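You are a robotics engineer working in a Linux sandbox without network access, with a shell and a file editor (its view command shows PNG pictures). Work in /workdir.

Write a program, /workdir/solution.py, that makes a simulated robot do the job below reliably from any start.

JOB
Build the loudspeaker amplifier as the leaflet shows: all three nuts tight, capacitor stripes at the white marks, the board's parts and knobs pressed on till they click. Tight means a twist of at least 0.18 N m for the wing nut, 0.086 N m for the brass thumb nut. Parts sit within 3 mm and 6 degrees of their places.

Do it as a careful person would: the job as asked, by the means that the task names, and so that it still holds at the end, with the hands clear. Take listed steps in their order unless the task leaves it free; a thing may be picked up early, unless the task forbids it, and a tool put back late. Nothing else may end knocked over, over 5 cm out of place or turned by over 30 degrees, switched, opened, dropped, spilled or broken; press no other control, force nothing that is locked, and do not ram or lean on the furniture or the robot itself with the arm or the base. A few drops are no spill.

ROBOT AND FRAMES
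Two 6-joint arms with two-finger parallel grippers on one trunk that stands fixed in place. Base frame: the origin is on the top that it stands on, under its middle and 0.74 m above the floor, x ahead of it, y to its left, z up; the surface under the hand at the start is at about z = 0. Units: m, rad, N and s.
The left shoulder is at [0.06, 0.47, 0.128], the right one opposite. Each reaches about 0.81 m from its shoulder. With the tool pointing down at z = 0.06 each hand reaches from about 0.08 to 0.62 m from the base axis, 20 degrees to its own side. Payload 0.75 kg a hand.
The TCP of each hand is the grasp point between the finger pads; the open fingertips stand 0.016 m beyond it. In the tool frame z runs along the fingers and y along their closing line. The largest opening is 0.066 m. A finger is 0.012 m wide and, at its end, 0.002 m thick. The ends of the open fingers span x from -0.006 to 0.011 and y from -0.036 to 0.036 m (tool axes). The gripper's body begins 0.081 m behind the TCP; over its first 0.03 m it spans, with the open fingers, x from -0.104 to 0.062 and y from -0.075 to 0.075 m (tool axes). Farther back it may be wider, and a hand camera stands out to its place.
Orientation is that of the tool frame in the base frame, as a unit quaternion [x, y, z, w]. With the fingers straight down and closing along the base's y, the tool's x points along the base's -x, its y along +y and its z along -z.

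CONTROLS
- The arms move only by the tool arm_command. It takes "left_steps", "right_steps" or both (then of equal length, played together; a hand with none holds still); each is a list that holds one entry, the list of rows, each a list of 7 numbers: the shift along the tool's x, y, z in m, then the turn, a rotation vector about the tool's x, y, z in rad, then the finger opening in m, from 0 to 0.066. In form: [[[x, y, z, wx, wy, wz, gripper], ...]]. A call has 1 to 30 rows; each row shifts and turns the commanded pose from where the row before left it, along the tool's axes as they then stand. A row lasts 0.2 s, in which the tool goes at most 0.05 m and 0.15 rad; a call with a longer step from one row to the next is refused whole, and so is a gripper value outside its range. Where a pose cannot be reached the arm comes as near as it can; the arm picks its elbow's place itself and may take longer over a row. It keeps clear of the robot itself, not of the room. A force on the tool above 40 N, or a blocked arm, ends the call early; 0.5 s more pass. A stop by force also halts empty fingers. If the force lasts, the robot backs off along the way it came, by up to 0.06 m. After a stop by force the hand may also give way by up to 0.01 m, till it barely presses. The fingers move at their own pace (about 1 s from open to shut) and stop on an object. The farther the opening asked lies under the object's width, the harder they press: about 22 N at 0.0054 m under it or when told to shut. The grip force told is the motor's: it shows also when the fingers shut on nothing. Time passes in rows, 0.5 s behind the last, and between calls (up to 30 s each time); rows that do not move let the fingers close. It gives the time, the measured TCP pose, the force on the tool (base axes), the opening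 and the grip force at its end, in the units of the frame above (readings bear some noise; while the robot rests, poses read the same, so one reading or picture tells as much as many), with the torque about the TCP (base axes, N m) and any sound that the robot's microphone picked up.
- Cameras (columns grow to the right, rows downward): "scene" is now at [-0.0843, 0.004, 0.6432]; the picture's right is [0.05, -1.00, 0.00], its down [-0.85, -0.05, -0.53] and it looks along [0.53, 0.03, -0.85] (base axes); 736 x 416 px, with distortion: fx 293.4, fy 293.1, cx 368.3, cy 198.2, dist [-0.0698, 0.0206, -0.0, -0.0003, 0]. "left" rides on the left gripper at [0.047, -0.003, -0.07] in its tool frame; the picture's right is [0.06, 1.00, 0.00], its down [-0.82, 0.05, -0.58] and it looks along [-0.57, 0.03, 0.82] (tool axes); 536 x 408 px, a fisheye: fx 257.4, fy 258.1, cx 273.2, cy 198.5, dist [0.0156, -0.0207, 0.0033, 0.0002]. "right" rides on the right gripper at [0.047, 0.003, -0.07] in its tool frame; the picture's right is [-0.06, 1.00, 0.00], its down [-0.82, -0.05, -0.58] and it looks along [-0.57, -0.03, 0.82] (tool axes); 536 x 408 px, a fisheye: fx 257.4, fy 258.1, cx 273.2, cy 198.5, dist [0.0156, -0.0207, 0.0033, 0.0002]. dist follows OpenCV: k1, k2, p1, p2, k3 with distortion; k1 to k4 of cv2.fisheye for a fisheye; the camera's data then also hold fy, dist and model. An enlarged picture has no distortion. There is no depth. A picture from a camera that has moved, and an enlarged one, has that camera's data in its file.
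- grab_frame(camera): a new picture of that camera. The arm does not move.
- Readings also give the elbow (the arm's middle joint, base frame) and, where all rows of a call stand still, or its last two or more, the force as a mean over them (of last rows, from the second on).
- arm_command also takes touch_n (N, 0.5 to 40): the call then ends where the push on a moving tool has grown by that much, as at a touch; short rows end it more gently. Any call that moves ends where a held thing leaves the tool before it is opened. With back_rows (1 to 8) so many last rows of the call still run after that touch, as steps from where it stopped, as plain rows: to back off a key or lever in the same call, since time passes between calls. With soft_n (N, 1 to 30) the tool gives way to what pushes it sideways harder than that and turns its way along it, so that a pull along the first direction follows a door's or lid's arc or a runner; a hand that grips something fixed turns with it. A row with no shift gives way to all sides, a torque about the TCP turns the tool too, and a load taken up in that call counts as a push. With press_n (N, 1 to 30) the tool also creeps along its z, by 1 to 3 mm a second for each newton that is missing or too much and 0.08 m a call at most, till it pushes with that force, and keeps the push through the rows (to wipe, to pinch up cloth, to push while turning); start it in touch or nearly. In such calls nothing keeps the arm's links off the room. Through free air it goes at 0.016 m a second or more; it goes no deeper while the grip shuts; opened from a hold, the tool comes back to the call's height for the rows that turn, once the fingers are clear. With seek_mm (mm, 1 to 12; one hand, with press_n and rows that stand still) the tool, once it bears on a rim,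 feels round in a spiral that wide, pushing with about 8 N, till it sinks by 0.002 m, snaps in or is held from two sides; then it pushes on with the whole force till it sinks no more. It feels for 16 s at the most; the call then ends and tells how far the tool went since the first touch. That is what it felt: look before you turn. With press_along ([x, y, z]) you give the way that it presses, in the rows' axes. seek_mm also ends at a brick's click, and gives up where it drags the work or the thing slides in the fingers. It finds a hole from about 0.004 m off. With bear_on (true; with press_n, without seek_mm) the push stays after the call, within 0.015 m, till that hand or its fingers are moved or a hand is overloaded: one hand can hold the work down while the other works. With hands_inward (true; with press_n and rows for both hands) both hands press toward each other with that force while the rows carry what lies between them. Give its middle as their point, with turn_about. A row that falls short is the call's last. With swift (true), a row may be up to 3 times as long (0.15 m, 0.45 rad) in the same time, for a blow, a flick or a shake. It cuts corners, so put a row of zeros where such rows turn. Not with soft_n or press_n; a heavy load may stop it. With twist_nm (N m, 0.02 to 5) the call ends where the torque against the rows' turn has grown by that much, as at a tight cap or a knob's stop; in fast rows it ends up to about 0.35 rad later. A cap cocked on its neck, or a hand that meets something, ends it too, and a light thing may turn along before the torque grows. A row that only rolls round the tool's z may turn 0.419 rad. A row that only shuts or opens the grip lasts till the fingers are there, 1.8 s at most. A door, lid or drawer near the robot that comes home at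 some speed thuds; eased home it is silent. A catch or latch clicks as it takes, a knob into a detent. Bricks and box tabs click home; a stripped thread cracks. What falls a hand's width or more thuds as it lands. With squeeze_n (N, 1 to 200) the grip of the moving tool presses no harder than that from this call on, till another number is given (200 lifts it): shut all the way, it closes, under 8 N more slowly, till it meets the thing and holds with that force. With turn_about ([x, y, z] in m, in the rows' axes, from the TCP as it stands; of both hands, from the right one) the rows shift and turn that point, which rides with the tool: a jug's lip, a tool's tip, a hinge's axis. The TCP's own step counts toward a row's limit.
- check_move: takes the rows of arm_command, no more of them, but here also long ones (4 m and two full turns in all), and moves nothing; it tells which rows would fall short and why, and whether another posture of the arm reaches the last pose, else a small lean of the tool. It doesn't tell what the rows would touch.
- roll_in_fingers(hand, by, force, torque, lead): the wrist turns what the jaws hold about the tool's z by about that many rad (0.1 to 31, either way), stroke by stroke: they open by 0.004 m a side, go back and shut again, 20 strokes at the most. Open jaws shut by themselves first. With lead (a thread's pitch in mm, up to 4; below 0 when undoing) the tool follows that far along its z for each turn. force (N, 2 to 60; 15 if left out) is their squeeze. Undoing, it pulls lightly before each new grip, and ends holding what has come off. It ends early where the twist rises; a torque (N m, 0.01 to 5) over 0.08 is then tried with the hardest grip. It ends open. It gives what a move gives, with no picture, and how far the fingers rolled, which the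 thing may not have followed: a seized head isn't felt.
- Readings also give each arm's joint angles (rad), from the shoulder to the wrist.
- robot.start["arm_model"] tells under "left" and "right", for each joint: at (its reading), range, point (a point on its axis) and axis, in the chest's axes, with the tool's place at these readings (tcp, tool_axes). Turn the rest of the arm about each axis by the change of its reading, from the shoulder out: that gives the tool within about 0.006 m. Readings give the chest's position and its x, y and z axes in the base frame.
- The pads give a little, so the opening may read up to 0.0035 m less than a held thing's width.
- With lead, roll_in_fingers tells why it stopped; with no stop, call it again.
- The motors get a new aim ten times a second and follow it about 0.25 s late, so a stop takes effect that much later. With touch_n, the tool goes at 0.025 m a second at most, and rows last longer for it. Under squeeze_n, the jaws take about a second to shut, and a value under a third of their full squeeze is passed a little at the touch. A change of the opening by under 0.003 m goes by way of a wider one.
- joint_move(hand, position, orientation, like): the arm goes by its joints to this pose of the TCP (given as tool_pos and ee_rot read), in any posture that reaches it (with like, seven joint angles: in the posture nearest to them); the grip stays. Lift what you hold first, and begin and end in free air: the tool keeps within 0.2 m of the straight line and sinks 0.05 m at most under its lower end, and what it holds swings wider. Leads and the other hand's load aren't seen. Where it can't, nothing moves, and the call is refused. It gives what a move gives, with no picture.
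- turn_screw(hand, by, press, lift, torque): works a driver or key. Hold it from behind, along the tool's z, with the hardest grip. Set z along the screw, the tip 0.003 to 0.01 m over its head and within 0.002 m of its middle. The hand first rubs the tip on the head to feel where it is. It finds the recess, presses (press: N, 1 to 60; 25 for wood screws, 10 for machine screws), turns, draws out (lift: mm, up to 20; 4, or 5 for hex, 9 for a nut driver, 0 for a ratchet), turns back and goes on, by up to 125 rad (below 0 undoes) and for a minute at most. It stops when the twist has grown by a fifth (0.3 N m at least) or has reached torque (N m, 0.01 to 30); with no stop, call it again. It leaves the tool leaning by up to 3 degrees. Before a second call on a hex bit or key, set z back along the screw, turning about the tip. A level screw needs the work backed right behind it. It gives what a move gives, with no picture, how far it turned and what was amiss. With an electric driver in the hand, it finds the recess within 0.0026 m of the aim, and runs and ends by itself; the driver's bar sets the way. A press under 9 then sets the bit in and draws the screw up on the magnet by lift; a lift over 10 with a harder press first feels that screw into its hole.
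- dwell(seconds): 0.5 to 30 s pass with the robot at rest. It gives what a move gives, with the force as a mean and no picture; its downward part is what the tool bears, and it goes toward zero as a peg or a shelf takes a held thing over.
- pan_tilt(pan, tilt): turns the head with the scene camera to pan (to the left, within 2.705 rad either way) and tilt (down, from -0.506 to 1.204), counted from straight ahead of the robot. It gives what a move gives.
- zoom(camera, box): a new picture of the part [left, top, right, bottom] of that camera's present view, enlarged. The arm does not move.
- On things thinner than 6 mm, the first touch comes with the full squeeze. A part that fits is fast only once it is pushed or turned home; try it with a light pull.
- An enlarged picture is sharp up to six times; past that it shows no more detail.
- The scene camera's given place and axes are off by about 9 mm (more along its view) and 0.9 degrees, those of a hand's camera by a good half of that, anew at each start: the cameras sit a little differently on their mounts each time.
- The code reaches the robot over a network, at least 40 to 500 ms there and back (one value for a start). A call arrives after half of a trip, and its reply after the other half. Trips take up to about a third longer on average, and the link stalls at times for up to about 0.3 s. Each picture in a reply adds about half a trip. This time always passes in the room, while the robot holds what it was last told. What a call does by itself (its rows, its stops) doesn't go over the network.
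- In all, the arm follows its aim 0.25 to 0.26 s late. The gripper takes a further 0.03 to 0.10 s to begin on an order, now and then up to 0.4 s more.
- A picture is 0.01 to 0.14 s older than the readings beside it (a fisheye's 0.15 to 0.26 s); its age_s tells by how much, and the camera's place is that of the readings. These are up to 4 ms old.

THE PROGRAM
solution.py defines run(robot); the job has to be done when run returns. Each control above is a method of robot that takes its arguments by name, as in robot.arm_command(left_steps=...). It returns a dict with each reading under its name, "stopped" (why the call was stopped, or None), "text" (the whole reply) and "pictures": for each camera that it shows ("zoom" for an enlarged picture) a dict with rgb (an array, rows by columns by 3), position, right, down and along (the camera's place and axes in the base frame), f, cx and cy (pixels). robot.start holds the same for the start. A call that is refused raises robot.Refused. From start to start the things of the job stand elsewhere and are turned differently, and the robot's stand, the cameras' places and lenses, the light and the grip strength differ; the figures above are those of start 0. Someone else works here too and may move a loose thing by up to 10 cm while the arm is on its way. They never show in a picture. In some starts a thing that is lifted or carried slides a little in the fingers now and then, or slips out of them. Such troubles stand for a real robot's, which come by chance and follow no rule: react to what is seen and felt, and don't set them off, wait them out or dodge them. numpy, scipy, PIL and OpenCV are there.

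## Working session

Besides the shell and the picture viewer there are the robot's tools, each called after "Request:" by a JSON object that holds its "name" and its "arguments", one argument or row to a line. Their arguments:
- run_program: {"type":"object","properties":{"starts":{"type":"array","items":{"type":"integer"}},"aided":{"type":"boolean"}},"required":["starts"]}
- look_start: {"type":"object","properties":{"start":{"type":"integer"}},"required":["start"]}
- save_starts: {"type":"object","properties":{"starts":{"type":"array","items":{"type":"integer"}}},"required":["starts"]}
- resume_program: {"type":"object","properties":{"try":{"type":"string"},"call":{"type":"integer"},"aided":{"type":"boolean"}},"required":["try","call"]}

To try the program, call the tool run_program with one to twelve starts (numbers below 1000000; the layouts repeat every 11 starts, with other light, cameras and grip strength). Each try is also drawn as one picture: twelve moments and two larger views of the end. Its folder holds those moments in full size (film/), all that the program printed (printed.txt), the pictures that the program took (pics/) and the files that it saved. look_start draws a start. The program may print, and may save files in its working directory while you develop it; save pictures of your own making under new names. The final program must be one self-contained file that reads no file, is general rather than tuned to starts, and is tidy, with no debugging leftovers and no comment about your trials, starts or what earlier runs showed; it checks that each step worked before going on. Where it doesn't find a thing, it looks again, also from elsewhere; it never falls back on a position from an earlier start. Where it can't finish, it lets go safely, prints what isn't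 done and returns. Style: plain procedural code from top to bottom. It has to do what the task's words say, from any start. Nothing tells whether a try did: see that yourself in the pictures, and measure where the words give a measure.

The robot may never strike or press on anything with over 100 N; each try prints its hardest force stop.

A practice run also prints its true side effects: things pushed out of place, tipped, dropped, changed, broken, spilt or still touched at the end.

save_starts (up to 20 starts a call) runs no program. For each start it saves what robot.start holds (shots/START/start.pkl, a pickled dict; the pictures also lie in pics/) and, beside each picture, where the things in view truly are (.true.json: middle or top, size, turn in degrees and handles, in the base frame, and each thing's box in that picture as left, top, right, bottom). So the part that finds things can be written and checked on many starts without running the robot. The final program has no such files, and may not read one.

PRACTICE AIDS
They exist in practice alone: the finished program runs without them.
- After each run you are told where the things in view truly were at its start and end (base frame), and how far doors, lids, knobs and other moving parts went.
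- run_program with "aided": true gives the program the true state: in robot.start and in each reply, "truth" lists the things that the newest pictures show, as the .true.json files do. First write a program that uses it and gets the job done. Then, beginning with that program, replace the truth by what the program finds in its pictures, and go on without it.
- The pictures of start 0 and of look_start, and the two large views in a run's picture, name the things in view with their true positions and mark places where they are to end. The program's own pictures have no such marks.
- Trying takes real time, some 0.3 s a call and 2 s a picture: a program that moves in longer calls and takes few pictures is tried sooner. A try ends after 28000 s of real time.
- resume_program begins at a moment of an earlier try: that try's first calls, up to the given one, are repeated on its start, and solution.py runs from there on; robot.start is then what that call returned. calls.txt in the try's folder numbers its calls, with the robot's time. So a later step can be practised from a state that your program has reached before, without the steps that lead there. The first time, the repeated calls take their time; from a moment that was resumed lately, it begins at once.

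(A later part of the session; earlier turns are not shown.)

```bash
cd /workdir && cat src/a_geometry.py src/b_shapes.py src/c_parts.py
```

```text
"""Builds the loudspeaker amplifier from the loose parts on the bench.

Poses are 4x4 matrices in the base frame, in metres. Part drawings are in millimetres.
"""
import cv2
import numpy as np
from numpy.linalg import inv, norm
from scipy.optimize import least_squares
from scipy.spatial.transform import Rotation

MM = 0.001
UP = np.array([0.0, 0.0, 1.0])


# ---------------------------------------------------------------- geometry

def rotation(vector):
    return cv2.Rodrigues(np.asarray(vector, float))[0]


def rotation_vector(pose):
    return cv2.Rodrigues(np.ascontiguousarray(pose[:3, :3]))[0].ravel()


def frame(turn=None, place=(0, 0, 0)):
    pose = np.eye(4)
    if turn is not None:
        pose[:3, :3] = turn[:3, :3]
    pose[:3, 3] = place
    return pose


def shift(x=0.0, y=0.0, z=0.0):
    return frame(None, (x, y, z))


def about_x(angle):
    c, s = np.cos(angle), np.sin(angle)
    return np.array([[1, 0, 0, 0], [0, c, -s, 0], [0, s, c, 0], [0, 0, 0, 1.0]])


def about_y(angle):
    c, s = np.cos(angle), np.sin(angle)
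    return np.array([[c, 0, s, 0], [0, 1, 0, 0], [-s, 0, c, 0], [0, 0, 0, 1.0]])


def about_z(angle):
    c, s = np.cos(angle), np.sin(angle)
    return np.array([[c, -s, 0, 0], [s, c, 0, 0], [0, 0, 1, 0], [0, 0, 0, 1.0]])


def moved(pose, points):
    return np.asarray(points, float) @ pose[:3, :3].T + pose[:3, 3]


def nudged(pose, twist):
    """The pose shifted by twist[:3] and turned about its own origin by twist[3:] (base axes)."""
    return frame(rotation(twist[3:]) @ pose[:3, :3], pose[:3, 3] + twist[:3])


def twist_between(start, end):
    return np.r_[end[:3, 3] - start[:3, 3], rotation_vector(end[:3, :3] @ start[:3, :3].T)]


def unit(vectors):
    return vectors / (norm(vectors, axis=-1, keepdims=True) + 1e-12)


def heading(pose):
    return np.arctan2(pose[1, 0], pose[0, 0])


def angle_between(a, b):
    return np.arccos(np.clip(unit(a) @ unit(b), -1, 1))


def wrapped(angle):
    return (angle + np.pi) % (2 * np.pi) - np.pi


# ---------------------------------------------------------------- drawings of the things

# Hue (degrees), saturation and brightness ranges of each paint in a white-balanced picture.
PAINTS = {
    'any': (0, 360, 0.0, 1.0, 0.0, 2.0),
    'side': (0, 360, 0.0, 1.0, 0.0, 2.0),
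    'black': (0, 360, 0.0, 0.6, 0.0, 0.27),
    'white': (0, 360, 0.0, 0.25, 0.42, 2.0),
    'grey': (0, 360, 0.0, 0.2, 0.33, 2.0),
    'metal': (0, 360, 0.0, 0.26, 0.22, 2.0),
    'shade': (0, 360, 0.0, 1.0, 0.0, 0.5),
    'pale': (270, 575, 0.0, 0.6, 0.1, 2.0),
    'red': (354, 373, 0.6, 1.0, 0.2, 2.0),
    'orange': (18, 26, 0.42, 1.0, 0.25, 2.0),
    'amber': (20, 33, 0.6, 1.0, 0.3, 2.0),
    'copper': (16, 26, 0.6, 1.0, 0.2, 2.0),
    'brass': (34, 48, 0.62, 1.0, 0.2, 2.0),
    'yellow': (47, 64, 0.55, 1.0, 0.25, 2.0),
    'green': (118, 150, 0.3, 1.0, 0.12, 2.0),
    'teal': (152, 185, 0.3, 1.0, 0.12, 2.0),
    'blue': (218, 260, 0.25, 1.0, 0.15, 2.0),
    'mat': (200, 213, 0.3, 0.55, 0.15, 2.0),
    'wood': (27, 40, 0.28, 0.52, 0.2, 2.0),
}
# An end face has a paint of its own, so that its rim counts as an edge.
PAINTS.update({name + ' end': PAINTS[name] for name in ('white', 'brass', 'orange')})
PAINT = {name: index for index, name in enumerate(PAINTS)}
PAINT_RANGES = np.array(list(PAINTS.values()), np.float32)
BLOCK_FACES = ((0, 3, 1), (4, 5, 7), (0, 1, 4), (1, 2, 5), (2, 3, 6), (3, 0, 7))
BLOCK_EDGES = ((4, 5), (5, 6), (6, 7), (7, 4), (0, 1), (1, 2), (2, 3), (3, 0), (0, 4), (1, 5), (2, 6), (3, 7))


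def block(paint, bottom, top, radius=0.0):
    """A convex solid between two quadrilaterals; with a radius, the upright cylinder inside it."""
    return PAINT[paint], np.array([*bottom, *top], float) * MM, radius * MM


def box(paint, x, y, length, width, low, high, radius=0.0):
    corners = [(x + a * length / 2, y + b * width / 2) for a, b in ((-1, -1), (1, -1), (1, 1), (-1, 1))]
    return block(paint, [(*c, low) for c in corners], [(*c, high) for c in corners], radius)


def rod(paint, x, y, diameter, low, high):
    return box(paint, x, y, diameter, diameter, low, high, diameter / 2)


def edge_points(corners, radius, pitch):
    """Points along a solid's edges: place, direction, rank along the edge, side (for a cylinder's flanks)."""
    flat = norm(corners[4] - corners[0]) < 0.25 * MM
    lines = [(corners[a], corners[b], 0) for a, b in BLOCK_EDGES[:4 if flat else 12]]
    runs = []
    if radius:
        low, high = corners[:4].mean(0), corners[4:].mean(0)
        lines = [] if flat else [(low, high, -1), (low, high, 1)]
        count = max(12, int(2 * np.pi * radius / pitch + 0.37))
        angle = np.arange(count) * 2 * np.pi / count
        out = np.c_[np.cos(angle), np.sin(angle), 0 * angle]
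        for middle in [high] if flat else [high, low]:
            runs.append(np.c_[middle + radius * out, np.cross(UP, out), np.arange(count), 0 * angle])
    for start, end, side in lines:
        count = int(norm(end - start) / pitch + 0.37)
        rank = np.arange(count)
        runs.append(np.c_[start + np.outer((rank + 0.5) / max(count, 1), end - start),
                          np.tile(unit(end - start), (count, 1)), rank - count // 2, np.full(count, side)])
    return np.vstack(runs)


def shape_of(solids, pitch=0.5, edges_above=-999.0):
    """Packs solids into arrays for ray casting and, given a pitch, for drawing their edges (above a height)."""
    corners = np.array([solid[1] for solid in solids])
    middle = corners.mean(1)
    faces = corners[:, np.array(BLOCK_FACES)]
    normal = unit(np.cross(faces[:, :, 1] - faces[:, :, 0], faces[:, :, 2] - faces[:, :, 0]))
    normal *= np.sign(((faces[:, :, 0] - middle[:, None]) * normal).sum(2))[..., None]
    low, high = corners.min((0, 1)), corners.max((0, 1))
    shape = dict(paint=np.array([solid[0] for solid in solids]), radius=np.array([solid[2] for solid in solids]),
                 middle=middle, extent=norm(corners - middle[:, None], axis=2).max(1), normal=normal,
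                 offset=(faces[:, :, 0] * normal).sum(2), corners=corners, low=low, high=high, centre=(low + high) / 2, size=norm(high - low) / 2)
    if pitch:
        runs = [edge_points(solid[1], solid[2], pitch * MM) for solid in solids]
        runs = [run[run[:, 2] > edges_above * MM] for run in runs]
        points = np.vstack(runs)
        shape.update(point=points[:, :3], direction=points[:, 3:6], rank=points[:, 6].astype(int), side=points[:, 7],
                     pitch=pitch * MM, owner=np.repeat(np.arange(len(solids)), [len(run) for run in runs]))
    return shape

def polar(radius, degrees, z):
    return radius * np.cos(np.radians(degrees)), radius * np.sin(np.radians(degrees)), z


def ringed_hole(x, y, ring, hole):
    return [rod('grey', x, y, ring, 0, 0.04), rod('shade', x, y, hole, 0, 0.06)]


def capacitor_solids():
    solids = [rod('blue', 0, 0, 22, 1, 29), rod('blue', 0, 0, 20, 0, 30), rod('pale', 0, 0, 16.3, 30, 30.05)]
    for a, b in ((155, 180), (180, 205)):
        solids.append(block('white', [polar(8.2, a, 3.5), polar(11.25, a, 3.5), polar(11.25, b, 3.5), polar(8.2, b, 3.5)],
                            [polar(8.2, a, 30.3), polar(11.25, a, 29.7), polar(11.25, b, 29.7), polar(8.2, b, 30.3)]))
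    return solids + [rod('metal', x, y, 1.5, -5.7, 0) for x, y in CAPACITOR_PINS]


def wing_nut_solids():
    solids = [rod('side', 0, 0, 13, 0, 7.9), rod('grey', 0, 0, 12.6, 7.9, 8), rod('shade', 0, 0, 6.6, 8, 8.05)]
    for sign in (-1, 1):
        for corners in (((5.3, 2), (11.3, 4), (16, 13), (5.3, 8)), ((5.3, 8), (16, 13), (13, 17), (8.8, 15.2))):
            solids.append(block('side', *([(sign * x, y, z) for x, z in corners] for y in (-1.4, 1.4))))
    return solids


def board_solids():
    solids = [box('green', 0, 0, 150, 110, -2, 0), box('amber', -2, 2, 15.5, 21.7, 0, 20),
              box('black', *CARD_SEAT[:2], 41.5, 8.8, 0, 8.7), box('black', *FUSE_SEAT[:2], 23.6, 8.8, 0, 8.7)]
    for x, y in STUDS:
        solids += ringed_hole(x, y, 10, 4.8)
    for sign in (-1, 1):
        solids += ringed_hole(SINK_SEAT[0] + sign * 12.7, SINK_SEAT[1], 5.3, 3.1)
    for x, y, _ in CAPACITOR_SEATS:
        solids += [rod('white', x, y, 26.8, 0, 0.01), rod('green', x, y, 25.1, 0, 0.02),
                   box('white', x - 10.4, y, 4.2, 14, 0, 0.03)]
        for dx, dy in CAPACITOR_PINS:
            solids += ringed_hole(x + dx, y + dy, 4.5, 2.3)
    for x, y, _ in KNOB_SEATS:
        solids += [box('teal', x, y, 12.7, 11.6, 0, 8), rod('metal', x, y, 5.8, 8, 18)]
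    return solids


def chassis_solids():
    solids = [box('side', 0, 0, 270, 135.8, PLATE - 2, PLATE - 0.05), box('grey', 0, 0, 270, 135.8, PLATE - 0.05, PLATE),
              rod('metal', *BOLT, 5.4, PLATE, 54.5)]
    solids += [box('black', 0, sign * 69, 270, 2.2, 2, 15.5) for sign in (-1, 1)]
    return solids + [rod('metal', BOARD_MIDDLE + x, y, 3.6, PLATE, 30.2 if x * y > 0 else 27) for x, y in STUDS]


def tray_solids(length, width, height):
    return [box('side', 0, 0, length, width, 0, height - 0.05), box('wood', 0, 0, length, width, height - 0.05, height)]


def finger_solids(opening):
    solids = []
    for sign in (-1, 1):
        tip, root, wide, base = ([(x, sign * (opening / MM / 2 + y), z) for x, y in ((x0, y0), (x1, y0), (x1, y1), (x0, y1))]
                                 for x0, x1, y0, y1, z in ((-1.9, 8.05, -0.07, 1.36, 16), (-18.7, 17, 4.6, 22, -30),
                                                           (-18.7, 17, 4.6, 60, -30), (-33, 19, 8.6, 60, -70)))
        solids += [block('black', root, tip), block('black', base, wide)]
    return solids


# Places on the chassis and on the board; a seat is where the underside of a part's body ends up.
PLATE = 8.0
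BOLT = (-90, 0)
BOARD_MIDDLE = 50
STUDS = ((-66, -46), (66, 46), (-66, 46), (66, -46))
CAPACITOR_PINS = ((5, 0), (-5, 3.3), (-5, -3.3))
CAPACITOR_SEATS = ((-44, 30, 0), (-44, 1, 0))
FUSE_SEAT, CARD_SEAT, SINK_SEAT = (-32, -34, 9), (44, 6, 9), (12, 42, 0)
KNOB_SEATS = ((-1, -38, 8.2), (24, -38, 8.2), (49, -38, 8.2))
TRAY_HOLES = {'capacitor': ((90, 52), (90, 0)), 'sink': ((90, -52),), 'card': ((45, 39),), 'fuse': ((45, -39),)}

SOLIDS = {
    'mat': [box('mat', 0, 0, 315, 725.5, -0.1, 0)],
    'chassis': chassis_solids(),
    'small tray': tray_solids(226, 164, 14) + [rod('shade', 90, y, 15.6, 14, 14.05) for y in (0, 52)]
    + [box('shade', 90, -52, 4, 29.2, 14, 14.05), box('shade', 45, -39, 2.3, 16.4, 14, 14.05)]
    + [rod('wood', -90, y, 3, 14, 19) for y in (-58.5, -19.5, 19.5, 58.5)],
    'large tray': tray_solids(270, 180, 8) + [box('wood', -72, y, 90, 8, 8, 18) for y in (-46, 46)]
    + [rod('wood', 98, y, size, 8, top) for y in (-48, 48) for size, top in ((26, 20), (5, 28))],
    'board': board_solids(),
    'pad': [rod('black', 0, 0, 56, 0.5, 2.7), rod('side', 0, 0, 8, 2.7, 2.75)],
    'disc': [rod('side', 0, 0, 44, 0, 2.9), rod('grey', 0, 0, 43.6, 2.9, 3), rod('side', 0, 0, 8, 3, 3.05)],
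    'transformer': [rod('copper', 0, 0, size, 21, top) for size, top in ((58.3, 21.6), (57.8, 24.5), (56.6, 27), (55, 28.8), (53, 29.8))]
    + [rod('side', 0, 0, size, low, 9.6) for size, low in ((57.8, 5.5), (56.6, 3), (53, 0))]
    + [rod('yellow', 0, 0, 58.5, 9.6, 21.5), rod('black', 0, 0, 27.2, 29.8, 29.9), rod('shade', 0, 0, 7.4, 29.9, 30)],
    'wing nut': wing_nut_solids(),
    'spacer': [rod('white', 0, 0, 12, 0.45, 11.55), rod('white end', 0, 0, 11.3, 0.25, 11.75), rod('side', 0, 0, 5, 0.2, 11.8)],
    'thumb nut': [rod('brass', 0, 0, 16.1, 4.4, 12.1), rod('brass end', 0, 0, 15.1, 4, 13), rod('brass', 0, 0, 10, 0, 4),
                  rod('shade', 0, 0, 5.6, -0.05, 13.05)],
    'capacitor': capacitor_solids(),
    'fuse': [box('orange', 0, 0, 18.9, 4.3, 0.15, 11.85), box('orange end', 0, 0, 18.85, 4.25, 0.1, 11.9)]
    + [box('metal', x, 0, 5, 0.8, -6.1, 0.1) for x in (-4.75, 4.75)],
    'card': [box('red', 0, 0, 38, 1.5, 0, 28), box('shade', 0, 0, 20.2, 5.6, 9.5, 21.2), box('brass', 0, 0, 30, 1.5, -5.2, 0)],
    'sink': [box('black', 0, 0, 36, 4, 0, 30)] + [box('black', x, 0, 1.4, 14, 0, 30) for x in np.linspace(-17.3, 17.3, 8)]
    + [rod('metal', x, 0, 2.4, -5.5, 0) for x in (-12.7, 12.7)],
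}
SOLIDS.update({f'{paint} knob': [rod(paint, 0, 0, 17.7, 0, 15.25), rod(paint, 0, 0, 16.2, 15.25, 16),
                                 rod('grey', 0, 0, 11.9, 16, 16.05), rod('shade', 0, 0, 6.6, 0, -0.05)]
               for paint in ('red', 'black')})
SOLIDS['stocked tray'] = SOLIDS['large tray'] + [rod('black', 98, 48, 56, 20, 23), rod('grey', 98, -48, 44, 20, 23)]
ROOM_BY_THE_MAT = [box('side', 0, 620, 1600, 200, 0, 900), box('side', -70, -428, 26, 26, 0, 8), box('side', -70, -589, 142, 300, 0, 11),
                   box('side', -70, -593, 130, 300, 0, 39), box('side', -70, -615, 125, 260, 0, 80)]
ROBOT_STAND = [rod('side', 0, 0, 104, 0, 25), rod('side', 0, 0, 72, 0, 700)] + [rod('side', 50, y, 240, 0, 80) for y in (-470, 470)]
FIXTURES = ('mat', 'chassis', 'small tray', 'large tray')
SHAPES = {kind: shape_of(solids, 1.5 if kind in FIXTURES + ('stocked tray',) else 0.7 if kind == 'board' else 0.35)
          for kind, solids in SOLIDS.items()}

# The loose things in the order of search: how many, the paint that gives them away, and in how many
# ways they fit their seat (0: turned any way).
PARTS = {
    'board': (1, 'green', 1), 'transformer': (1, 'copper', 0), 'capacitor': (2, 'blue', 1), 'card': (1, 'red', 2),
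    'fuse': (1, 'amber', 2), 'thumb nut': (2, 'brass', 0), 'red knob': (1, 'red', 0), 'pad': (1, 'black', 0),
    'sink': (1, 'black', 2), 'black knob': (2, 'black', 0), 'disc': (1, 'grey', 0), 'spacer': (4, 'white', 0),
    'wing nut': (1, 'grey', 2),
}
```

```bash
cd /workdir && cat src/d_vision.py
```

```text
# ---------------------------------------------------------------- matching drawings to pictures

def pixels(picture, points):
    seen = moved(inv(picture['pose']), points)
    return picture['f'] * seen[..., :2] / np.maximum(seen[..., 2:], 1e-3) + picture['centre']


def rays_through(picture, spots):
    flat = (np.asarray(spots, float) - picture['centre']) / picture['f']
    return np.concatenate([flat, np.ones_like(flat[..., :1])], -1) @ picture['pose'][:3, :3].T


def on_level(picture, spots, height):
    """Where the lines of sight through these pixels meet a level plane."""
    rays, eye = rays_through(picture, spots), picture['pose'][:3, 3]
    return eye + rays * (height - eye[2]) / np.minimum(rays[..., 2:], -1e-3)


def cast(shape, pose, eye, rays):
    """Distance to the first solid along each unit ray (inf for none), and that solid's paint."""
    eye, rays = moved(inv(pose), eye), rays @ pose[:3, :3]
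    towards = shape['middle'] - eye
    ray, solid = np.nonzero((towards ** 2).sum(1) - (rays @ towards.T) ** 2 < shape['extent'] ** 2)
    slope = np.einsum('kpc,kc->kp', shape['normal'][solid], rays[ray]) + 1e-12
    crossing = (shape['offset'] - shape['normal'] @ eye)[solid] / slope
    radius = np.where(shape['radius'] > 0, shape['radius'], 10.0)[solid]
    a = (rays[ray, :2] ** 2).sum(1) + 1e-12
    b = (rays[ray, :2] * towards[solid, :2]).sum(1)
    square = b * b - a * ((towards[solid, :2] ** 2).sum(1) - radius ** 2)
    root = np.sqrt(np.maximum(square, 0))
    near = np.maximum(np.where(slope < 0, crossing, -np.inf).max(1), (b - root) / a)
    far = np.minimum(np.where(slope > 0, crossing, np.inf).min(1), (b + root) / a)
    hits = np.nonzero((square > 0) & (near < far) & (near > 0))[0]
    hits = hits[np.argsort(-near[hits])]
    distance, paint = np.full(len(rays), np.inf), np.zeros(len(rays), int)
    distance[ray[hits]], paint[ray[hits]] = near[hits], shape['paint'][solid[hits]]
    return distance, paint


def cast_all(things, eye, rays):
    """As cast, for several (shape, pose) pairs; also tells which of them is hit (-1 for none)."""
    distance, paint, which = np.full(len(rays), np.inf), np.zeros(len(rays), int), np.full(len(rays), -1)
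    for index, (shape, pose) in enumerate(things):
        reach, colour = cast(shape, pose, eye, rays)
        nearer = reach < distance
        distance[nearer], paint[nearer], which[nearer] = reach[nearer], colour[nearer], index
    return distance, paint, which


def outline(picture, shape, pose, others=(), step=5.0):
    """The thing's edges as this picture should show them, with the paints on their two sides."""
    eye = picture['pose'][:3, 3]
    local_eye = moved(inv(pose), eye)
    pixel = max(norm(local_eye - shape['centre']), 0.05) / picture['f']
    use = np.nonzero(shape['rank'] % max(1, int(step * pixel / shape['pitch'] + 0.5)) == 0)[0]
    local, side = shape['point'][use], shape['side'][use, None]
    away = (local_eye - local) * [1, 1, 0]
    share = np.minimum(shape['radius'][shape['owner'][use], None] * abs(side) / norm(away, axis=1)[:, None], 1)
    local = local + share ** 2 * away + side * share * np.sqrt(1 - share ** 2) * np.cross(UP, away)
    point = moved(pose, local)
    spot = pixels(picture, point)
    height, width = picture['rgb'].shape[:2]
    keep = (spot > 3).all(1) & (spot < [width - 4, height - 4]).all(1) & ((point - eye) @ picture['pose'][:3, 2] > 0.02)
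    use, local, point, spot = use[keep], local[keep], point[keep], spot[keep]
    things = [(shape, pose), *others]
    along = pixels(picture, point + 0.1 * MM * shape['direction'][use] @ pose[:3, :3].T) - spot
    keep = cast_all(things, eye, unit(point - eye))[0] > norm(point - eye, axis=1) - 0.3 * MM
    keep &= norm(along, axis=1) > 0.2 * 0.1 * MM * picture['f'] / norm(point - eye, axis=1)
    local, point, spot, normal = local[keep], point[keep], spot[keep], unit(along[keep])[:, ::-1] * [1, -1]
    rays = unit(rays_through(picture, np.vstack([spot - 1.2 * normal, spot + 1.2 * normal])))
    distance, paint, which = (value.reshape(2, -1) for value in cast_all(things, eye, rays))
    flip = distance[1] < distance[0]
    normal[flip] *= -1
    paint[:, flip], which[:, flip] = paint[::-1, flip], which[::-1, flip]
    keep = (which[0] == 0) & (paint[0] != paint[1])
    return dict(local=local[keep], spot=spot[keep], normal=normal[keep], inner=paint[0, keep], outer=paint[1, keep])


def faces(picture, shape, pose, others=()):
    """Pixels spread over the thing with the paints to expect there, and the share of it that is in view."""
    eye = picture['pose'][:3, 3]
    corners = pixels(picture, moved(pose, np.where(np.indices((2, 2, 2)).reshape(3, -1).T, shape['low'], shape['high'])))
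    spot = np.stack(np.meshgrid(*np.linspace(corners.min(0), corners.max(0), 17).T), -1).reshape(-1, 2)
    rays = unit(rays_through(picture, spot))
    distance, paint = cast(shape, pose, eye, rays)
    seen = (distance < cast_all(others, eye, rays)[0]) & (spot > 1).all(1) & (spot < np.array(picture['rgb'].shape[1::-1]) - 2).all(1)
    return spot[seen], paint[seen], seen.sum() / max(np.isfinite(distance).sum(), 1)


def to_hsv(picture, rgb):
    return cv2.cvtColor(rgb.astype(np.float32) * picture['gain'], cv2.COLOR_RGB2HSV)


def likeness(hsv, paint):
    """How well colours fit a paint, from 0 to 1."""
    hue0, hue1, sat0, sat1, val0, val1 = np.moveaxis(PAINT_RANGES[paint], -1, 0)
    hue = np.abs((hsv[..., 0] - (hue0 + hue1) / 2 + 180) % 360 - 180) - (hue1 - hue0) / 2
    hue = hue * ((sat0 > 0) | (hsv[..., 1] > 0.25))
    sat = np.maximum(sat0 - hsv[..., 1], hsv[..., 1] - sat1)
    val = np.maximum(val0 - hsv[..., 2], hsv[..., 2] - val1)
    return np.clip(1 - np.maximum(np.maximum(hue / 8, sat / 0.12), val / 0.12), 0, 1)


def match_edges(picture, edges, span):
    """Looks up to span pixels to both sides of each edge point: offset of the best edge, and its merit."""
    steps = np.arange(-span - 3, span + 4, dtype=np.float32)
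    across = edges['spot'][:, None] + edges['normal'][:, None] * steps[:, None]
    along = edges['normal'][:, None, ::-1] * [1, -1]
    profile = sum(cv2.remap(picture['rgb'], (across + k * along).astype(np.float32), None, cv2.INTER_LINEAR,
                            borderMode=cv2.BORDER_REPLICATE).astype(np.float32) for k in (-1.2, 0, 1.2)) / 3
    light = profile ** 1.5
    change = norm(light[:, 2:] - light[:, :-2], axis=2)
    contrast = norm(profile[:, 4:-2] - profile[:, 2:-4], axis=2) / (20 + 0.25 * profile[:, 3:-3].max(2))
    hsv = to_hsv(picture, profile)
    inner, outer = (likeness(hsv, edges[side][:, None]) for side in ('inner', 'outer'))
    before, after = np.maximum(inner[:, :-6], inner[:, 1:-5]), np.minimum(inner[:, 6:], inner[:, 5:-1])
    beyond = np.where(edges['outer'][:, None] == PAINT['any'], 1 - after, np.maximum(outer[:, 6:], outer[:, 5:-1]))
    left, middle, right = change[:, 1:-3], change[:, 2:-2], change[:, 3:-1]
    merit = contrast ** 2 / (contrast ** 2 + 0.3 ** 2) * (0.2 + 0.8 * before) * (0.4 + 0.6 * beyond)
    merit *= (middle >= left) & (middle > right)
    best = (merit * (1 - 0.5 * (steps[3:-3] / span) ** 2) * (1 + 0.1 * np.minimum(contrast, 2))).argmax(1)
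    pick = np.arange(len(best)), best
    fine = 0.5 * (right - left)[pick] / np.maximum((2 * middle - left - right)[pick], 1e-6)
    return best - span + np.clip(fine, -0.5, 0.5), merit[pick]


def spread(shifts, turns, axes=np.eye(3)):
    """The weight of a belief about a pose, from its spreads (mm and degrees) along three axes."""
    weight = np.zeros((6, 6))
    weight[:3, :3] = axes[:3, :3] / (np.ones(3) * shifts * MM) ** 2 @ axes[:3, :3].T
    weight[3:, 3:] = axes[:3, :3] / np.radians(np.ones(3) * turns) ** 2 @ axes[:3, :3].T
    return weight


def edge_slopes(picture, point, normal, origin):
    """How each edge point moves across its edge (pixels) when the thing is nudged."""
    seen = moved(inv(picture['pose']), point)
    slope = np.c_[normal, -(normal * seen[:, :2]).sum(1) / seen[:, 2]] * picture['f'] / seen[:, 2:]
    slope = slope @ picture['pose'][:3, :3].T
    return np.c_[slope, np.cross(point - origin, slope)]


def unseen(pose):
    return dict(pose=pose, score=0.0, edges=0.0, count=0, share=0.0, weight=np.zeros((6, 6)))


def fit(picture, shape, pose, belief, others=(), spans=(8, 5, 3, 2), expected=None, step=5.0):
    """Moves the drawing onto the picture's edges. The belief ties it to the expected pose.

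    Gives the pose, scores from 0 to 1 (in all, and for the edges alone), how much is in view (edge points, share)
    and what that tells (a weight).
    """
    expected = pose if expected is None else expected
    found = unseen(pose)
    for span in spans:
        edges = outline(picture, shape, pose, others, step)
        if len(edges['spot']) < 8:
            return found
        offset, merit = match_edges(picture, edges, span)
        goal = edges['spot'] + offset[:, None] * edges['normal']
        for scale in (span, span / 2, span / 3, span / 4):
            point = moved(pose, edges['local'])
            miss = ((goal - pixels(picture, point)) * edges['normal']).sum(1)
            slopes = edge_slopes(picture, point, edges['normal'], pose[:3, 3])
            trust = merit / (1 + (miss / scale) ** 2) ** 2 / 1.5
            weight = slopes.T * trust @ slopes
            pull = slopes.T @ (trust * miss) + belief @ twist_between(pose, expected)
            pose = nudged(pose, np.linalg.solve(weight + belief, pull))
        found.update(pose=pose, score=float(np.mean(merit / (1 + (miss / 1.2) ** 4))), count=len(miss), weight=weight)
    spot, paint, found['share'] = faces(picture, shape, pose, others)
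    found['edges'] = found['score']
    if len(spot):
        columns, rows = np.round(spot).astype(int).T
        found['score'] *= float(likeness(to_hsv(picture, picture['rgb'][None, rows, columns])[0], paint).mean())
    return found


def facing(picture, point, radius, pixel):
    """The picture around a point, as a camera turned towards it would show it at this size of pixel."""
    eye = picture['pose'][:3, 3]
    along = unit(point - eye)
    right = unit(np.cross(picture['pose'][:3, 1], along))
    half = int(radius / pixel) + 4
    view = dict(pose=frame(np.c_[right, np.cross(along, right), along], eye), f=norm(point - eye) / pixel,
                centre=np.array([half, half], float), gain=picture['gain'])
    finer = int(np.clip(picture['f'] / view['f'] + 0.5, 1, 4))
    side = (2 * half + 1) * finer
    corners = np.array([(0, 0), (side, 0), (side, side), (0, side)], np.float32)
    source = pixels(picture, eye + rays_through(view, (corners + 0.5) / finer - 0.5)).astype(np.float32)
    rgb = cv2.warpPerspective(picture['rgb'], cv2.getPerspectiveTransform(source, corners), (side, side), borderMode=cv2.BORDER_REPLICATE)
    view['rgb'] = cv2.resize(rgb, (2 * half + 1, 2 * half + 1), interpolation=cv2.INTER_AREA)
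    return view


def search(picture, shape, poses, reach, others=(), detail=22):
    """Slides the drawing, in each of these poses, up to reach over the picture. Gives the poses, best first."""
    pixel = shape['size'] / detail
    view = facing(picture, moved(poses[0], shape['centre']), reach + 1.3 * shape['size'], pixel)
    smooth = cv2.GaussianBlur(view['rgb'].astype(np.float32), (0, 0), 0.7)
    scale = 4 * (20 + 0.25 * smooth.max(2))
    dx, dy = cv2.Sobel(smooth, -1, 1, 0), cv2.Sobel(smooth, -1, 0, 1)
    strength = [norm(dx * np.cos(a) + dy * np.sin(a), axis=2) / scale for a in np.arange(8) * np.pi / 8]
    strength = [np.maximum(strength[k] - 0.7 * strength[(k + 4) % 8], 0) for k in range(8)]
    hsv = to_hsv(view, view['rgb'])
    maps = np.array([cv2.blur(s / (s + 0.25), (2, 2), anchor=(0, 0)) for s in strength] +
                    [likeness(hsv, paint) for paint in range(len(PAINTS))], np.float32)
    side, limit = maps.shape[1], int(reach / pixel)
    slides = np.stack(np.meshgrid(*[np.arange(-limit, limit + 1)] * 2), -1).reshape(-1, 2)
    slides = slides[norm(slides, axis=1) <= limit + 0.5]
    batches = np.array_split(slides @ [1, side], len(slides) // 200 + 1)
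    results = []
    for pose in poses:
        edges = outline(view, shape, pose, others, 2.5)
        if len(edges['spot']) < 8:
            continue
        way = np.round(np.arctan2(edges['normal'][:, 1], edges['normal'][:, 0]) * 8 / np.pi).astype(int) % 8
        free = edges['outer'] == PAINT['any']
        inside, paint, _ = faces(view, shape, pose, others)
        layer = np.r_[way, 8 + edges['inner'], 8 + np.where(free, edges['inner'], edges['outer']), 8 + paint]
        spot = np.vstack([edges['spot'], edges['spot'] + 0.5 - 1.6 * edges['normal'],
                          edges['spot'] + 0.5 + 1.6 * edges['normal'], inside + 0.5]).astype(int).clip(limit, side - 1 - limit)
        weight = np.r_[np.r_[np.full(len(way), 0.45), np.full(len(way), 0.25), np.where(free, -0.2, 0.2)] / (len(way) + 4),
                       np.full(len(paint), 0.5) / (len(paint) + 2)].astype(np.float32)
        index = (layer * side + spot[:, 1]) * side + spot[:, 0]
        score = np.concatenate([maps.ravel()[part[:, None] + index] @ weight for part in batches]) + 0.2 * free.mean()
        middle = moved(pose, shape['centre'])
        place = on_level(view, pixels(view, middle) + slides[score.argmax()], middle[2])
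        results.append((score.max(), shift(*(place - middle)) @ pose))
    return [pose for _, pose in sorted(results, key=lambda result: -result[0])]


def likeliest(picture, shape, poses, others):
    """Of poses in which a thing fills the same room, the one whose paints fit the picture best."""
    view = facing(picture, moved(poses[0], shape['centre']), 1.2 * shape['size'], shape['size'] / 36)
    eye, hsv = view['pose'][:3, 3], to_hsv(view, view['rgb']).reshape(-1, 3)
    rays = unit(rays_through(view, np.argwhere(np.ones(view['rgb'].shape[:2]))[:, ::-1]))
    hidden = cast_all(others, eye, rays)[0]
    scores = []
    for pose in poses:
        distance, paint = cast(shape, pose, eye, rays)
        seen = distance < hidden
        scores.append((likeness(hsv[seen], paint[seen]) - 0.4).sum())
    return poses[int(np.argmax(scores))]
```

```bash
cd /workdir && cat src/e_survey.py
```

```text
# ---------------------------------------------------------------- what is where

# WORLD holds what is known of the room: the pose of each fixture and the list of loose things.
WORLD = dict(things=[], obstacles=[])
GOOD_SCORE = 0.33


def fixtures():
    return [(SHAPES[kind], WORLD[kind]) for kind in FIXTURES if kind in WORLD]


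def things_in_place(but=None):
    return [(SHAPES[thing['kind']], thing['pose']) for thing in WORLD['things']
            if thing is not but and thing['pose'] is not None]


def near(things, point, radius):
    return [(shape, pose) for shape, pose in things if norm(moved(pose, shape['centre']) - point) < radius + shape['size']]


def pose_of(carrier):
    return WORLD[carrier] if carrier in FIXTURES else next(thing['pose'] for thing in WORLD['things'] if thing['kind'] == carrier)


def follow_fixture(kind, old, new):
    """Slides a tray, or the chassis with all that is on it, as a frame on it has gone from one pose to another."""
    change = shift(*new[:2, 3]) @ about_z(twist_between(old, new)[5]) @ shift(*-old[:2, 3])
    WORLD[kind] = change @ WORLD[kind]
    for thing in WORLD['things']:
        if kind == 'chassis' and thing['seat'] is not None and thing['pose'] is not None:
            thing['pose'] = change @ thing['pose']


def level_at(point):
    """The height of the surface that a small thing would rest on here."""
    level = 0.0
    decks = [(WORLD[kind], size, height) for kind, size, height in
             (('small tray', (113, 82), 14), ('large tray', (135, 90), 8), ('chassis', (135, 70), PLATE))]
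    decks += [(WORLD['large tray'] @ shift(0.098, y), (13, 13), 20) for y in (-0.048, 0.048)]
    decks += [(thing['pose'], (75, 55), 0) for thing in WORLD['things'] if thing['kind'] == 'board' and thing['done']]
    for pose, size, height in decks:
        if (abs(moved(inv(pose), point)[:2]) < np.array(size) * MM).all():
            level = max(level, pose[2, 3] + height * MM)
    return level


def tray_seats(kind):
    return [WORLD['small tray'] @ shift(x * MM, y * MM, 14 * MM) @ about_z(np.pi / 2) for x, y in TRAY_HOLES.get(kind, ())]


def turns(kind, count):
    ways = PARTS[kind][2]
    return [about_z(angle) for angle in np.arange(count // ways if ways else 1) * 2 * np.pi / count]


def rest_poses(kind, level):
    """The ways a thing can rest on a surface, each with its middle above the origin."""
    shape = SHAPES[kind]
    ways = []
    if kind not in ('card', 'fuse', 'sink'):
        ways += [(turn, -shape['low'][2]) for turn in turns(kind, 36 if kind == 'board' else 24)]
    if kind in ('thumb nut', 'red knob', 'black knob'):
        ways.append((about_x(np.pi), shape['high'][2]))
    if kind not in ('board', 'pad', 'disc', 'transformer'):
        ways += [(about_z(angle) @ about_x(np.pi / 2), shape['high'][1])
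                 for angle in np.arange(12 if kind == 'spacer' else 24) * np.pi / 12]
    return [frame(turn, (*-moved(turn, shape['centre'])[:2], level + height)) for turn, height in ways]


def best_fit(picture, kind, poses, reach, belief, others, tries=3):
    """Searches for a thing in these poses and fits the likeliest ones."""
    shape = SHAPES[kind]
    best = unseen(poses[0])
    for pose in search(picture, shape, poses, reach, others, 45 if shape['size'] > 0.06 else 22)[:tries]:
        middle = moved(pose, shape['centre'])
        rough = facing(picture, middle, 1.5 * shape['size'], shape['size'] / (110 if shape['size'] > 0.06 else 40))
        found = fit(rough, shape, pose, belief, others, (7, 5, 3), step=3)
        found = fit(picture, shape, found['pose'], belief, others, (5, 3, 2), pose)
        if found['score'] > best['score']:
            best = found
    if kind in ('capacitor', 'sink') and best['score'] > 0.1:
        ends = [np.eye(4)] + [shift(z=0.03) @ about_y(np.pi)] * int(best['pose'][2, 2] < 0.5)
        rolls = turns(kind, 36 if kind == 'capacitor' else 2)
        poses = [likeliest(picture, shape, [best['pose'] @ end @ roll for roll in rolls], others) for end in ends]
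        best = max((fit(picture, shape, pose, belief, others, (3, 2)) for pose in poses), key=lambda found: found['score'])
    return best


def examine(picture, kind, spot, others):
    """Tries a thing of this kind at a spot of a scene picture, on each surface that it could stand on."""
    shape = SHAPES[kind]
    belief = spread((10, 10, 8), (7, 7, 15)) if kind == 'board' else spread((10, 10, 0.7), (3, 3, 15))
    rise = shape['centre'][2] - shape['low'][2]
    around = [on_level(picture, spot, height + rise) + (dx, dy, 0) for height in (0, 0.02)
              for dx, dy in ((0, 0), (0.008, 0), (-0.008, 0), (0, 0.008), (0, -0.008))]
    best = unseen(np.eye(4))
    for level in [0.014] if kind == 'board' else sorted({level_at(point) for point in around}):
        point = on_level(picture, spot, level + rise)
        poses = [shift(*point[:2]) @ pose for pose in rest_poses(kind, level)]
        poses += [seat @ turn for seat in tray_seats(kind) if norm(seat[:2, 3] - point[:2]) < 0.02 and level > 0.01
                  for turn in turns(kind, 24 if kind == 'capacitor' else 2)]
        found = best_fit(picture, kind, poses, 0.006 + 0.3 * shape['size'], belief, near(others, point, 0.06),
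                         6 if kind == 'wing nut' else 3)
        if kind != 'board' and abs(level_at(moved(found['pose'], shape['centre'])) - level) > MM:
            found['score'] *= 0.8
        found['score'] *= min(1.0, found['share'] / 0.6) ** 2
        if found['score'] > best['score']:
            best = found
    return best


def shrunk(picture, factor):
    return dict(picture, rgb=cv2.resize(picture['rgb'], None, fx=1 / factor, fy=1 / factor, interpolation=cv2.INTER_AREA),
                f=picture['f'] / factor, centre=(picture['centre'] + 0.5) / factor - 0.5)


def in_work_area(points):
    x, y = points[..., 0], points[..., 1]
    inside = (x > -0.07) & (x < 0.68) & (y > WORLD['kit edge'] - 0.02) & (y < WORLD['wall'] - 0.01)
    for foot, right, left in WORLD['leaflets']:
        inside &= (x < foot) | (y < right) | (y > left)
    for cx, cy, radius in ((0, 0, 0.055), (0.05, 0.47, 0.105), (0.05, -0.47, 0.105)):
        inside &= np.hypot(x - cx, y - cy) > radius
    return inside


def paint_spots(picture, kind, known):
    """Middles of the patches of a thing's paint in a scene picture that no known thing accounts for."""
    small = shrunk(picture, 2)
    mask = likeness(to_hsv(small, small['rgb']), PAINT[PARTS[kind][1]]) > 0.75
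    spots = np.c_[columns, rows]
    keep = in_work_area(on_level(small, spots, 0.008))
    eye = small['pose'][:3, 3]
    keep[keep] = np.isinf(cast_all([(grown(shape), pose) for shape, pose in known], eye,
                                   unit(rays_through(small, spots[keep])))[0])
    mask[rows[~keep], columns[~keep]] = False
    mask = cv2.morphologyEx(mask.astype(np.uint8), cv2.MORPH_OPEN, np.ones((2, 2)))
    count, _, stats, middles = cv2.connectedComponentsWithStats(cv2.morphologyEx(mask, cv2.MORPH_CLOSE, np.ones((7, 7))))
    spots = []
    for index in range(1, count):
        size = SHAPES[kind]['size'] * small['f'] / norm(on_level(small, middles[index], 0) - eye)
        if (0.02 if kind == 'wing nut' else 0.2) < stats[index, cv2.CC_STAT_AREA] / size ** 2 < 6:
            spots.append(middles[index] * 2 + 0.5)
    return spots


def grown(shape, margin=1.5 * MM):
    """The shape made a little larger all round, for ray casting."""
    return dict(shape, offset=shape['offset'] + margin, extent=shape['extent'] + 2 * margin,
                radius=np.where(shape['radius'] > 0, shape['radius'] + margin, 0))


def misses_at(kind, pose):
    """How often a hand has come in vain for such a thing here."""
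    return sum(one == kind and norm((place - pose)[:3, 3]) < 0.012 for one, place in WORLD['misses'])


def find_kind(picture, kind, hands):
    """The poses of all the unknown things of one kind that a wide picture shows, the surest first."""
    known = things_in_place() + hands
    masked = known + [(SHAPES['chassis'], WORLD['chassis'])] * (PARTS[kind][1] in ('grey', 'white'))
    found = [examine(picture, kind, spot, known + fixtures()[1:]) for spot in paint_spots(picture, kind, masked)]
    for candidate in found:
        candidate['score'] *= 0.6 ** misses_at(kind, candidate['pose'])
    sure = []
    for candidate in sorted(found, key=lambda one: -one['score']):
        if candidate['score'] > GOOD_SCORE and all(norm(candidate['pose'][:3, 3] - one['pose'][:3, 3]) > 0.012 for one in sure):
            sure.append(candidate)
    note('find', kind, [round(float(one['score']), 2) for one in found])  # DBG
    return [one['pose'] for one in sure]


def top_view(picture):
    """The bench seen straight from above: its colours and the place of each cell."""
    x, y = np.meshgrid(np.arange(0.0, 0.7, 0.003), np.arange(-0.5, 0.66, 0.003), indexing='ij')
    points = np.stack([x, y, 0 * x], -1)
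    small = shrunk(picture, 4)
    return cv2.remap(small['rgb'], pixels(small, points).astype(np.float32), None, cv2.INTER_LINEAR), points


def patches(mask, least):
    """The connected patches of a mask with at least so many cells, the largest first."""
    count, labels, stats, _ = cv2.connectedComponentsWithStats(
        cv2.morphologyEx(mask.astype(np.uint8), cv2.MORPH_OPEN, np.ones((3, 3))))
    return [labels == 1 + index for index in np.argsort(-stats[1:, cv2.CC_STAT_AREA]) if stats[1 + index, cv2.CC_STAT_AREA] >= least]


def white_balance(colours, brightness=0.55):
    """Gains that make the chassis plate, of which these are colours, a middle grey."""
    return (brightness / np.maximum(np.median(colours, 0), 1)).astype(np.float32)


def find_fixtures(picture):
    """Finds the mat, the chassis and the trays, and corrects the picture's colours and its camera's pose by them."""
    top, points = top_view(picture)
    hsv = to_hsv(picture, top)
    blue = patches((abs(hsv[..., 0] - 207) < 14) & (hsv[..., 1] > 0.32) & (points[..., 1] > -0.34), 150)
    if not blue:
        return False
    cells = points[np.any(blue, 0)]
    low, high = cells.min(0), cells.max(0)
    over_mat = ((points[..., 1] > low[1]) & (points[..., 1] < high[1]) & (points[..., 0] < high[0] + 0.012)
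                & (points[..., 0] > 0.08))
    grey = patches(over_mat & (hsv[..., 1] < 0.26) & (hsv[..., 2] > 0.2) & (abs(hsv[..., 0] - 35) > 25) | over_mat & (hsv[..., 1] < 0.13), 1500)
    if not grey:
        return False
    picture['gain'] = white_balance(top[grey[0]])
    hsv = to_hsv(picture, top)
    (x, y), sides, angle = cv2.minAreaRect(points[grey[0]][:, :2].astype(np.float32))
    lengthwise = np.radians(angle if sides[0] > sides[1] else angle + 90)
    loose = spread(15, 1.2)
    found = {'mat': best_fit(picture, 'mat', [shift(*(low + high) / 2) @ about_z(a) for a in (-0.03, 0, 0.03)], 0.08, loose, [], 1)}
    level_camera(picture, found)
    flat = spread((15, 15, 1), (0.3, 0.3, 3))
    found['chassis'] = best_fit(picture, 'chassis', [shift(x, y) @ about_z(lengthwise + a) for a in (0, np.pi)], 0.03, flat, [])
    middle = found['mat']['pose'][:3, 3]
    for kind, offset, reach in (('small tray', (-0.03, -0.25, 0), 0.07), ('large tray', (-0.03, 0.24, 0), 0.1)):
        poses = [shift(*middle + offset) @ about_z(a) for a in np.radians(np.arange(-42, 43, 3))]
        found[kind] = best_fit(picture, 'stocked tray' if kind == 'large tray' else kind, poses, reach, flat,
                               [(SHAPES['mat'], found['mat']['pose'])])
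    for _ in range(2):
        for kind in FIXTURES:
            others = [(SHAPES[other], found[other]['pose']) for other in FIXTURES if other != kind]
            found[kind] = fit(picture, SHAPES[kind], found[kind]['pose'], spread(3, 0.5), others, (4, 3, 2))
        level_camera(picture, found)
    note('fixtures', {kind: round(found[kind]['score'], 2) for kind in FIXTURES})  # DBG
    if min(one['score'] for one in found.values()) < 0.18 or found['chassis']['score'] < 0.35:
        return False
    WORLD.update({kind: found[kind]['pose'] for kind in FIXTURES})
    WORLD['bench'] = shape_of([(paint, moved(WORLD[kind], corners), radius) for kind in FIXTURES
                               for paint, corners, radius in SOLIDS[kind]], 1.5)
    find_surroundings(picture)
    return True


def level_camera(picture, found):
    """Moves the camera so that the fixtures lie flat on the bench, and settles their poses."""
    total, pull, levers = np.diag(np.diag(spread(20, 2))[2:5]), np.zeros(3), {}
    for kind, one in found.items():
        x, y, z = one['pose'][:3, 3]
        levers[kind] = np.array([z, -one['pose'][1, 2], one['pose'][0, 2]]), np.array([[1, y, -x], [0, 1, 0], [0, 0, 1]])
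        weight = inv(inv(one['weight'] + spread(50, 10))[2:5, 2:5] + inv(spread(0.7, 0.05))[2:5, 2:5])
        total += levers[kind][1].T @ weight @ levers[kind][1]
        pull -= levers[kind][1].T @ weight @ levers[kind][0]
    lift, roll, pitch = np.linalg.solve(total, pull)
    correction = frame(rotation([roll, pitch, 0]), (0, 0, lift))
    picture['pose'] = correction @ picture['pose']
    for kind, one in found.items():
        weight = one['weight'] + spread(50, 10)
        off = levers[kind][0] + levers[kind][1] @ [lift, roll, pitch]
        dx, dy, turn = np.linalg.solve(weight[np.ix_([0, 1, 5], [0, 1, 5])], weight[[0, 1, 5], 2:5] @ off)
        pose = correction @ one['pose']
        one['pose'] = shift(pose[0, 3] + dx, pose[1, 3] + dy) @ about_z(heading(pose) + turn)


def find_surroundings(picture):
    """Finds what the arms have to keep clear of: the wall, the other kit on its red mat, the leaflets."""
    top, points = top_view(picture)
    x, y = points[:, 0, 0], points[0, :, 1]
    far, middle = WORLD['mat'][0, 3] + 0.1575, WORLD['mat'][1, 3]
    WORLD['wall'], WORLD['kit edge'] = middle + 0.52, middle - 0.405
    paper = to_hsv(picture, top)[..., 1] < 0.16
    strip = paper[(x > far + 0.045) & (x < far + 0.065)].mean(0) * (y > WORLD['kit edge']) * (y < WORLD['wall'] - 0.03)
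    centre = y[np.convolve(strip, np.ones(int(0.436 / (y[1] - y[0]))), 'same').argmax()]
    foot = x[((paper[:, abs(y - centre) < 0.2].mean(1) > 0.5) & (x > far) | (x > far + 0.04)).argmax()]
    WORLD['leaflets'] = [(foot, centre - 0.218, centre + 0.218), (far + 0.003, middle - 0.88, middle - 0.448)]
    solids = [(paint, moved(WORLD['mat'], corners), radius) for paint, corners, radius in ROOM_BY_THE_MAT] + ROBOT_STAND
    for foot, right, left in np.array(WORLD['leaflets']) / MM:
        solids.append(block('side', *([(x, y, z) for x, y in ((front, right), (950, right), (950, left), (front, left))]
                                      for front, z in ((foot, 0), (foot + 148, 265)))))
    WORLD['obstacles'] = solids
```

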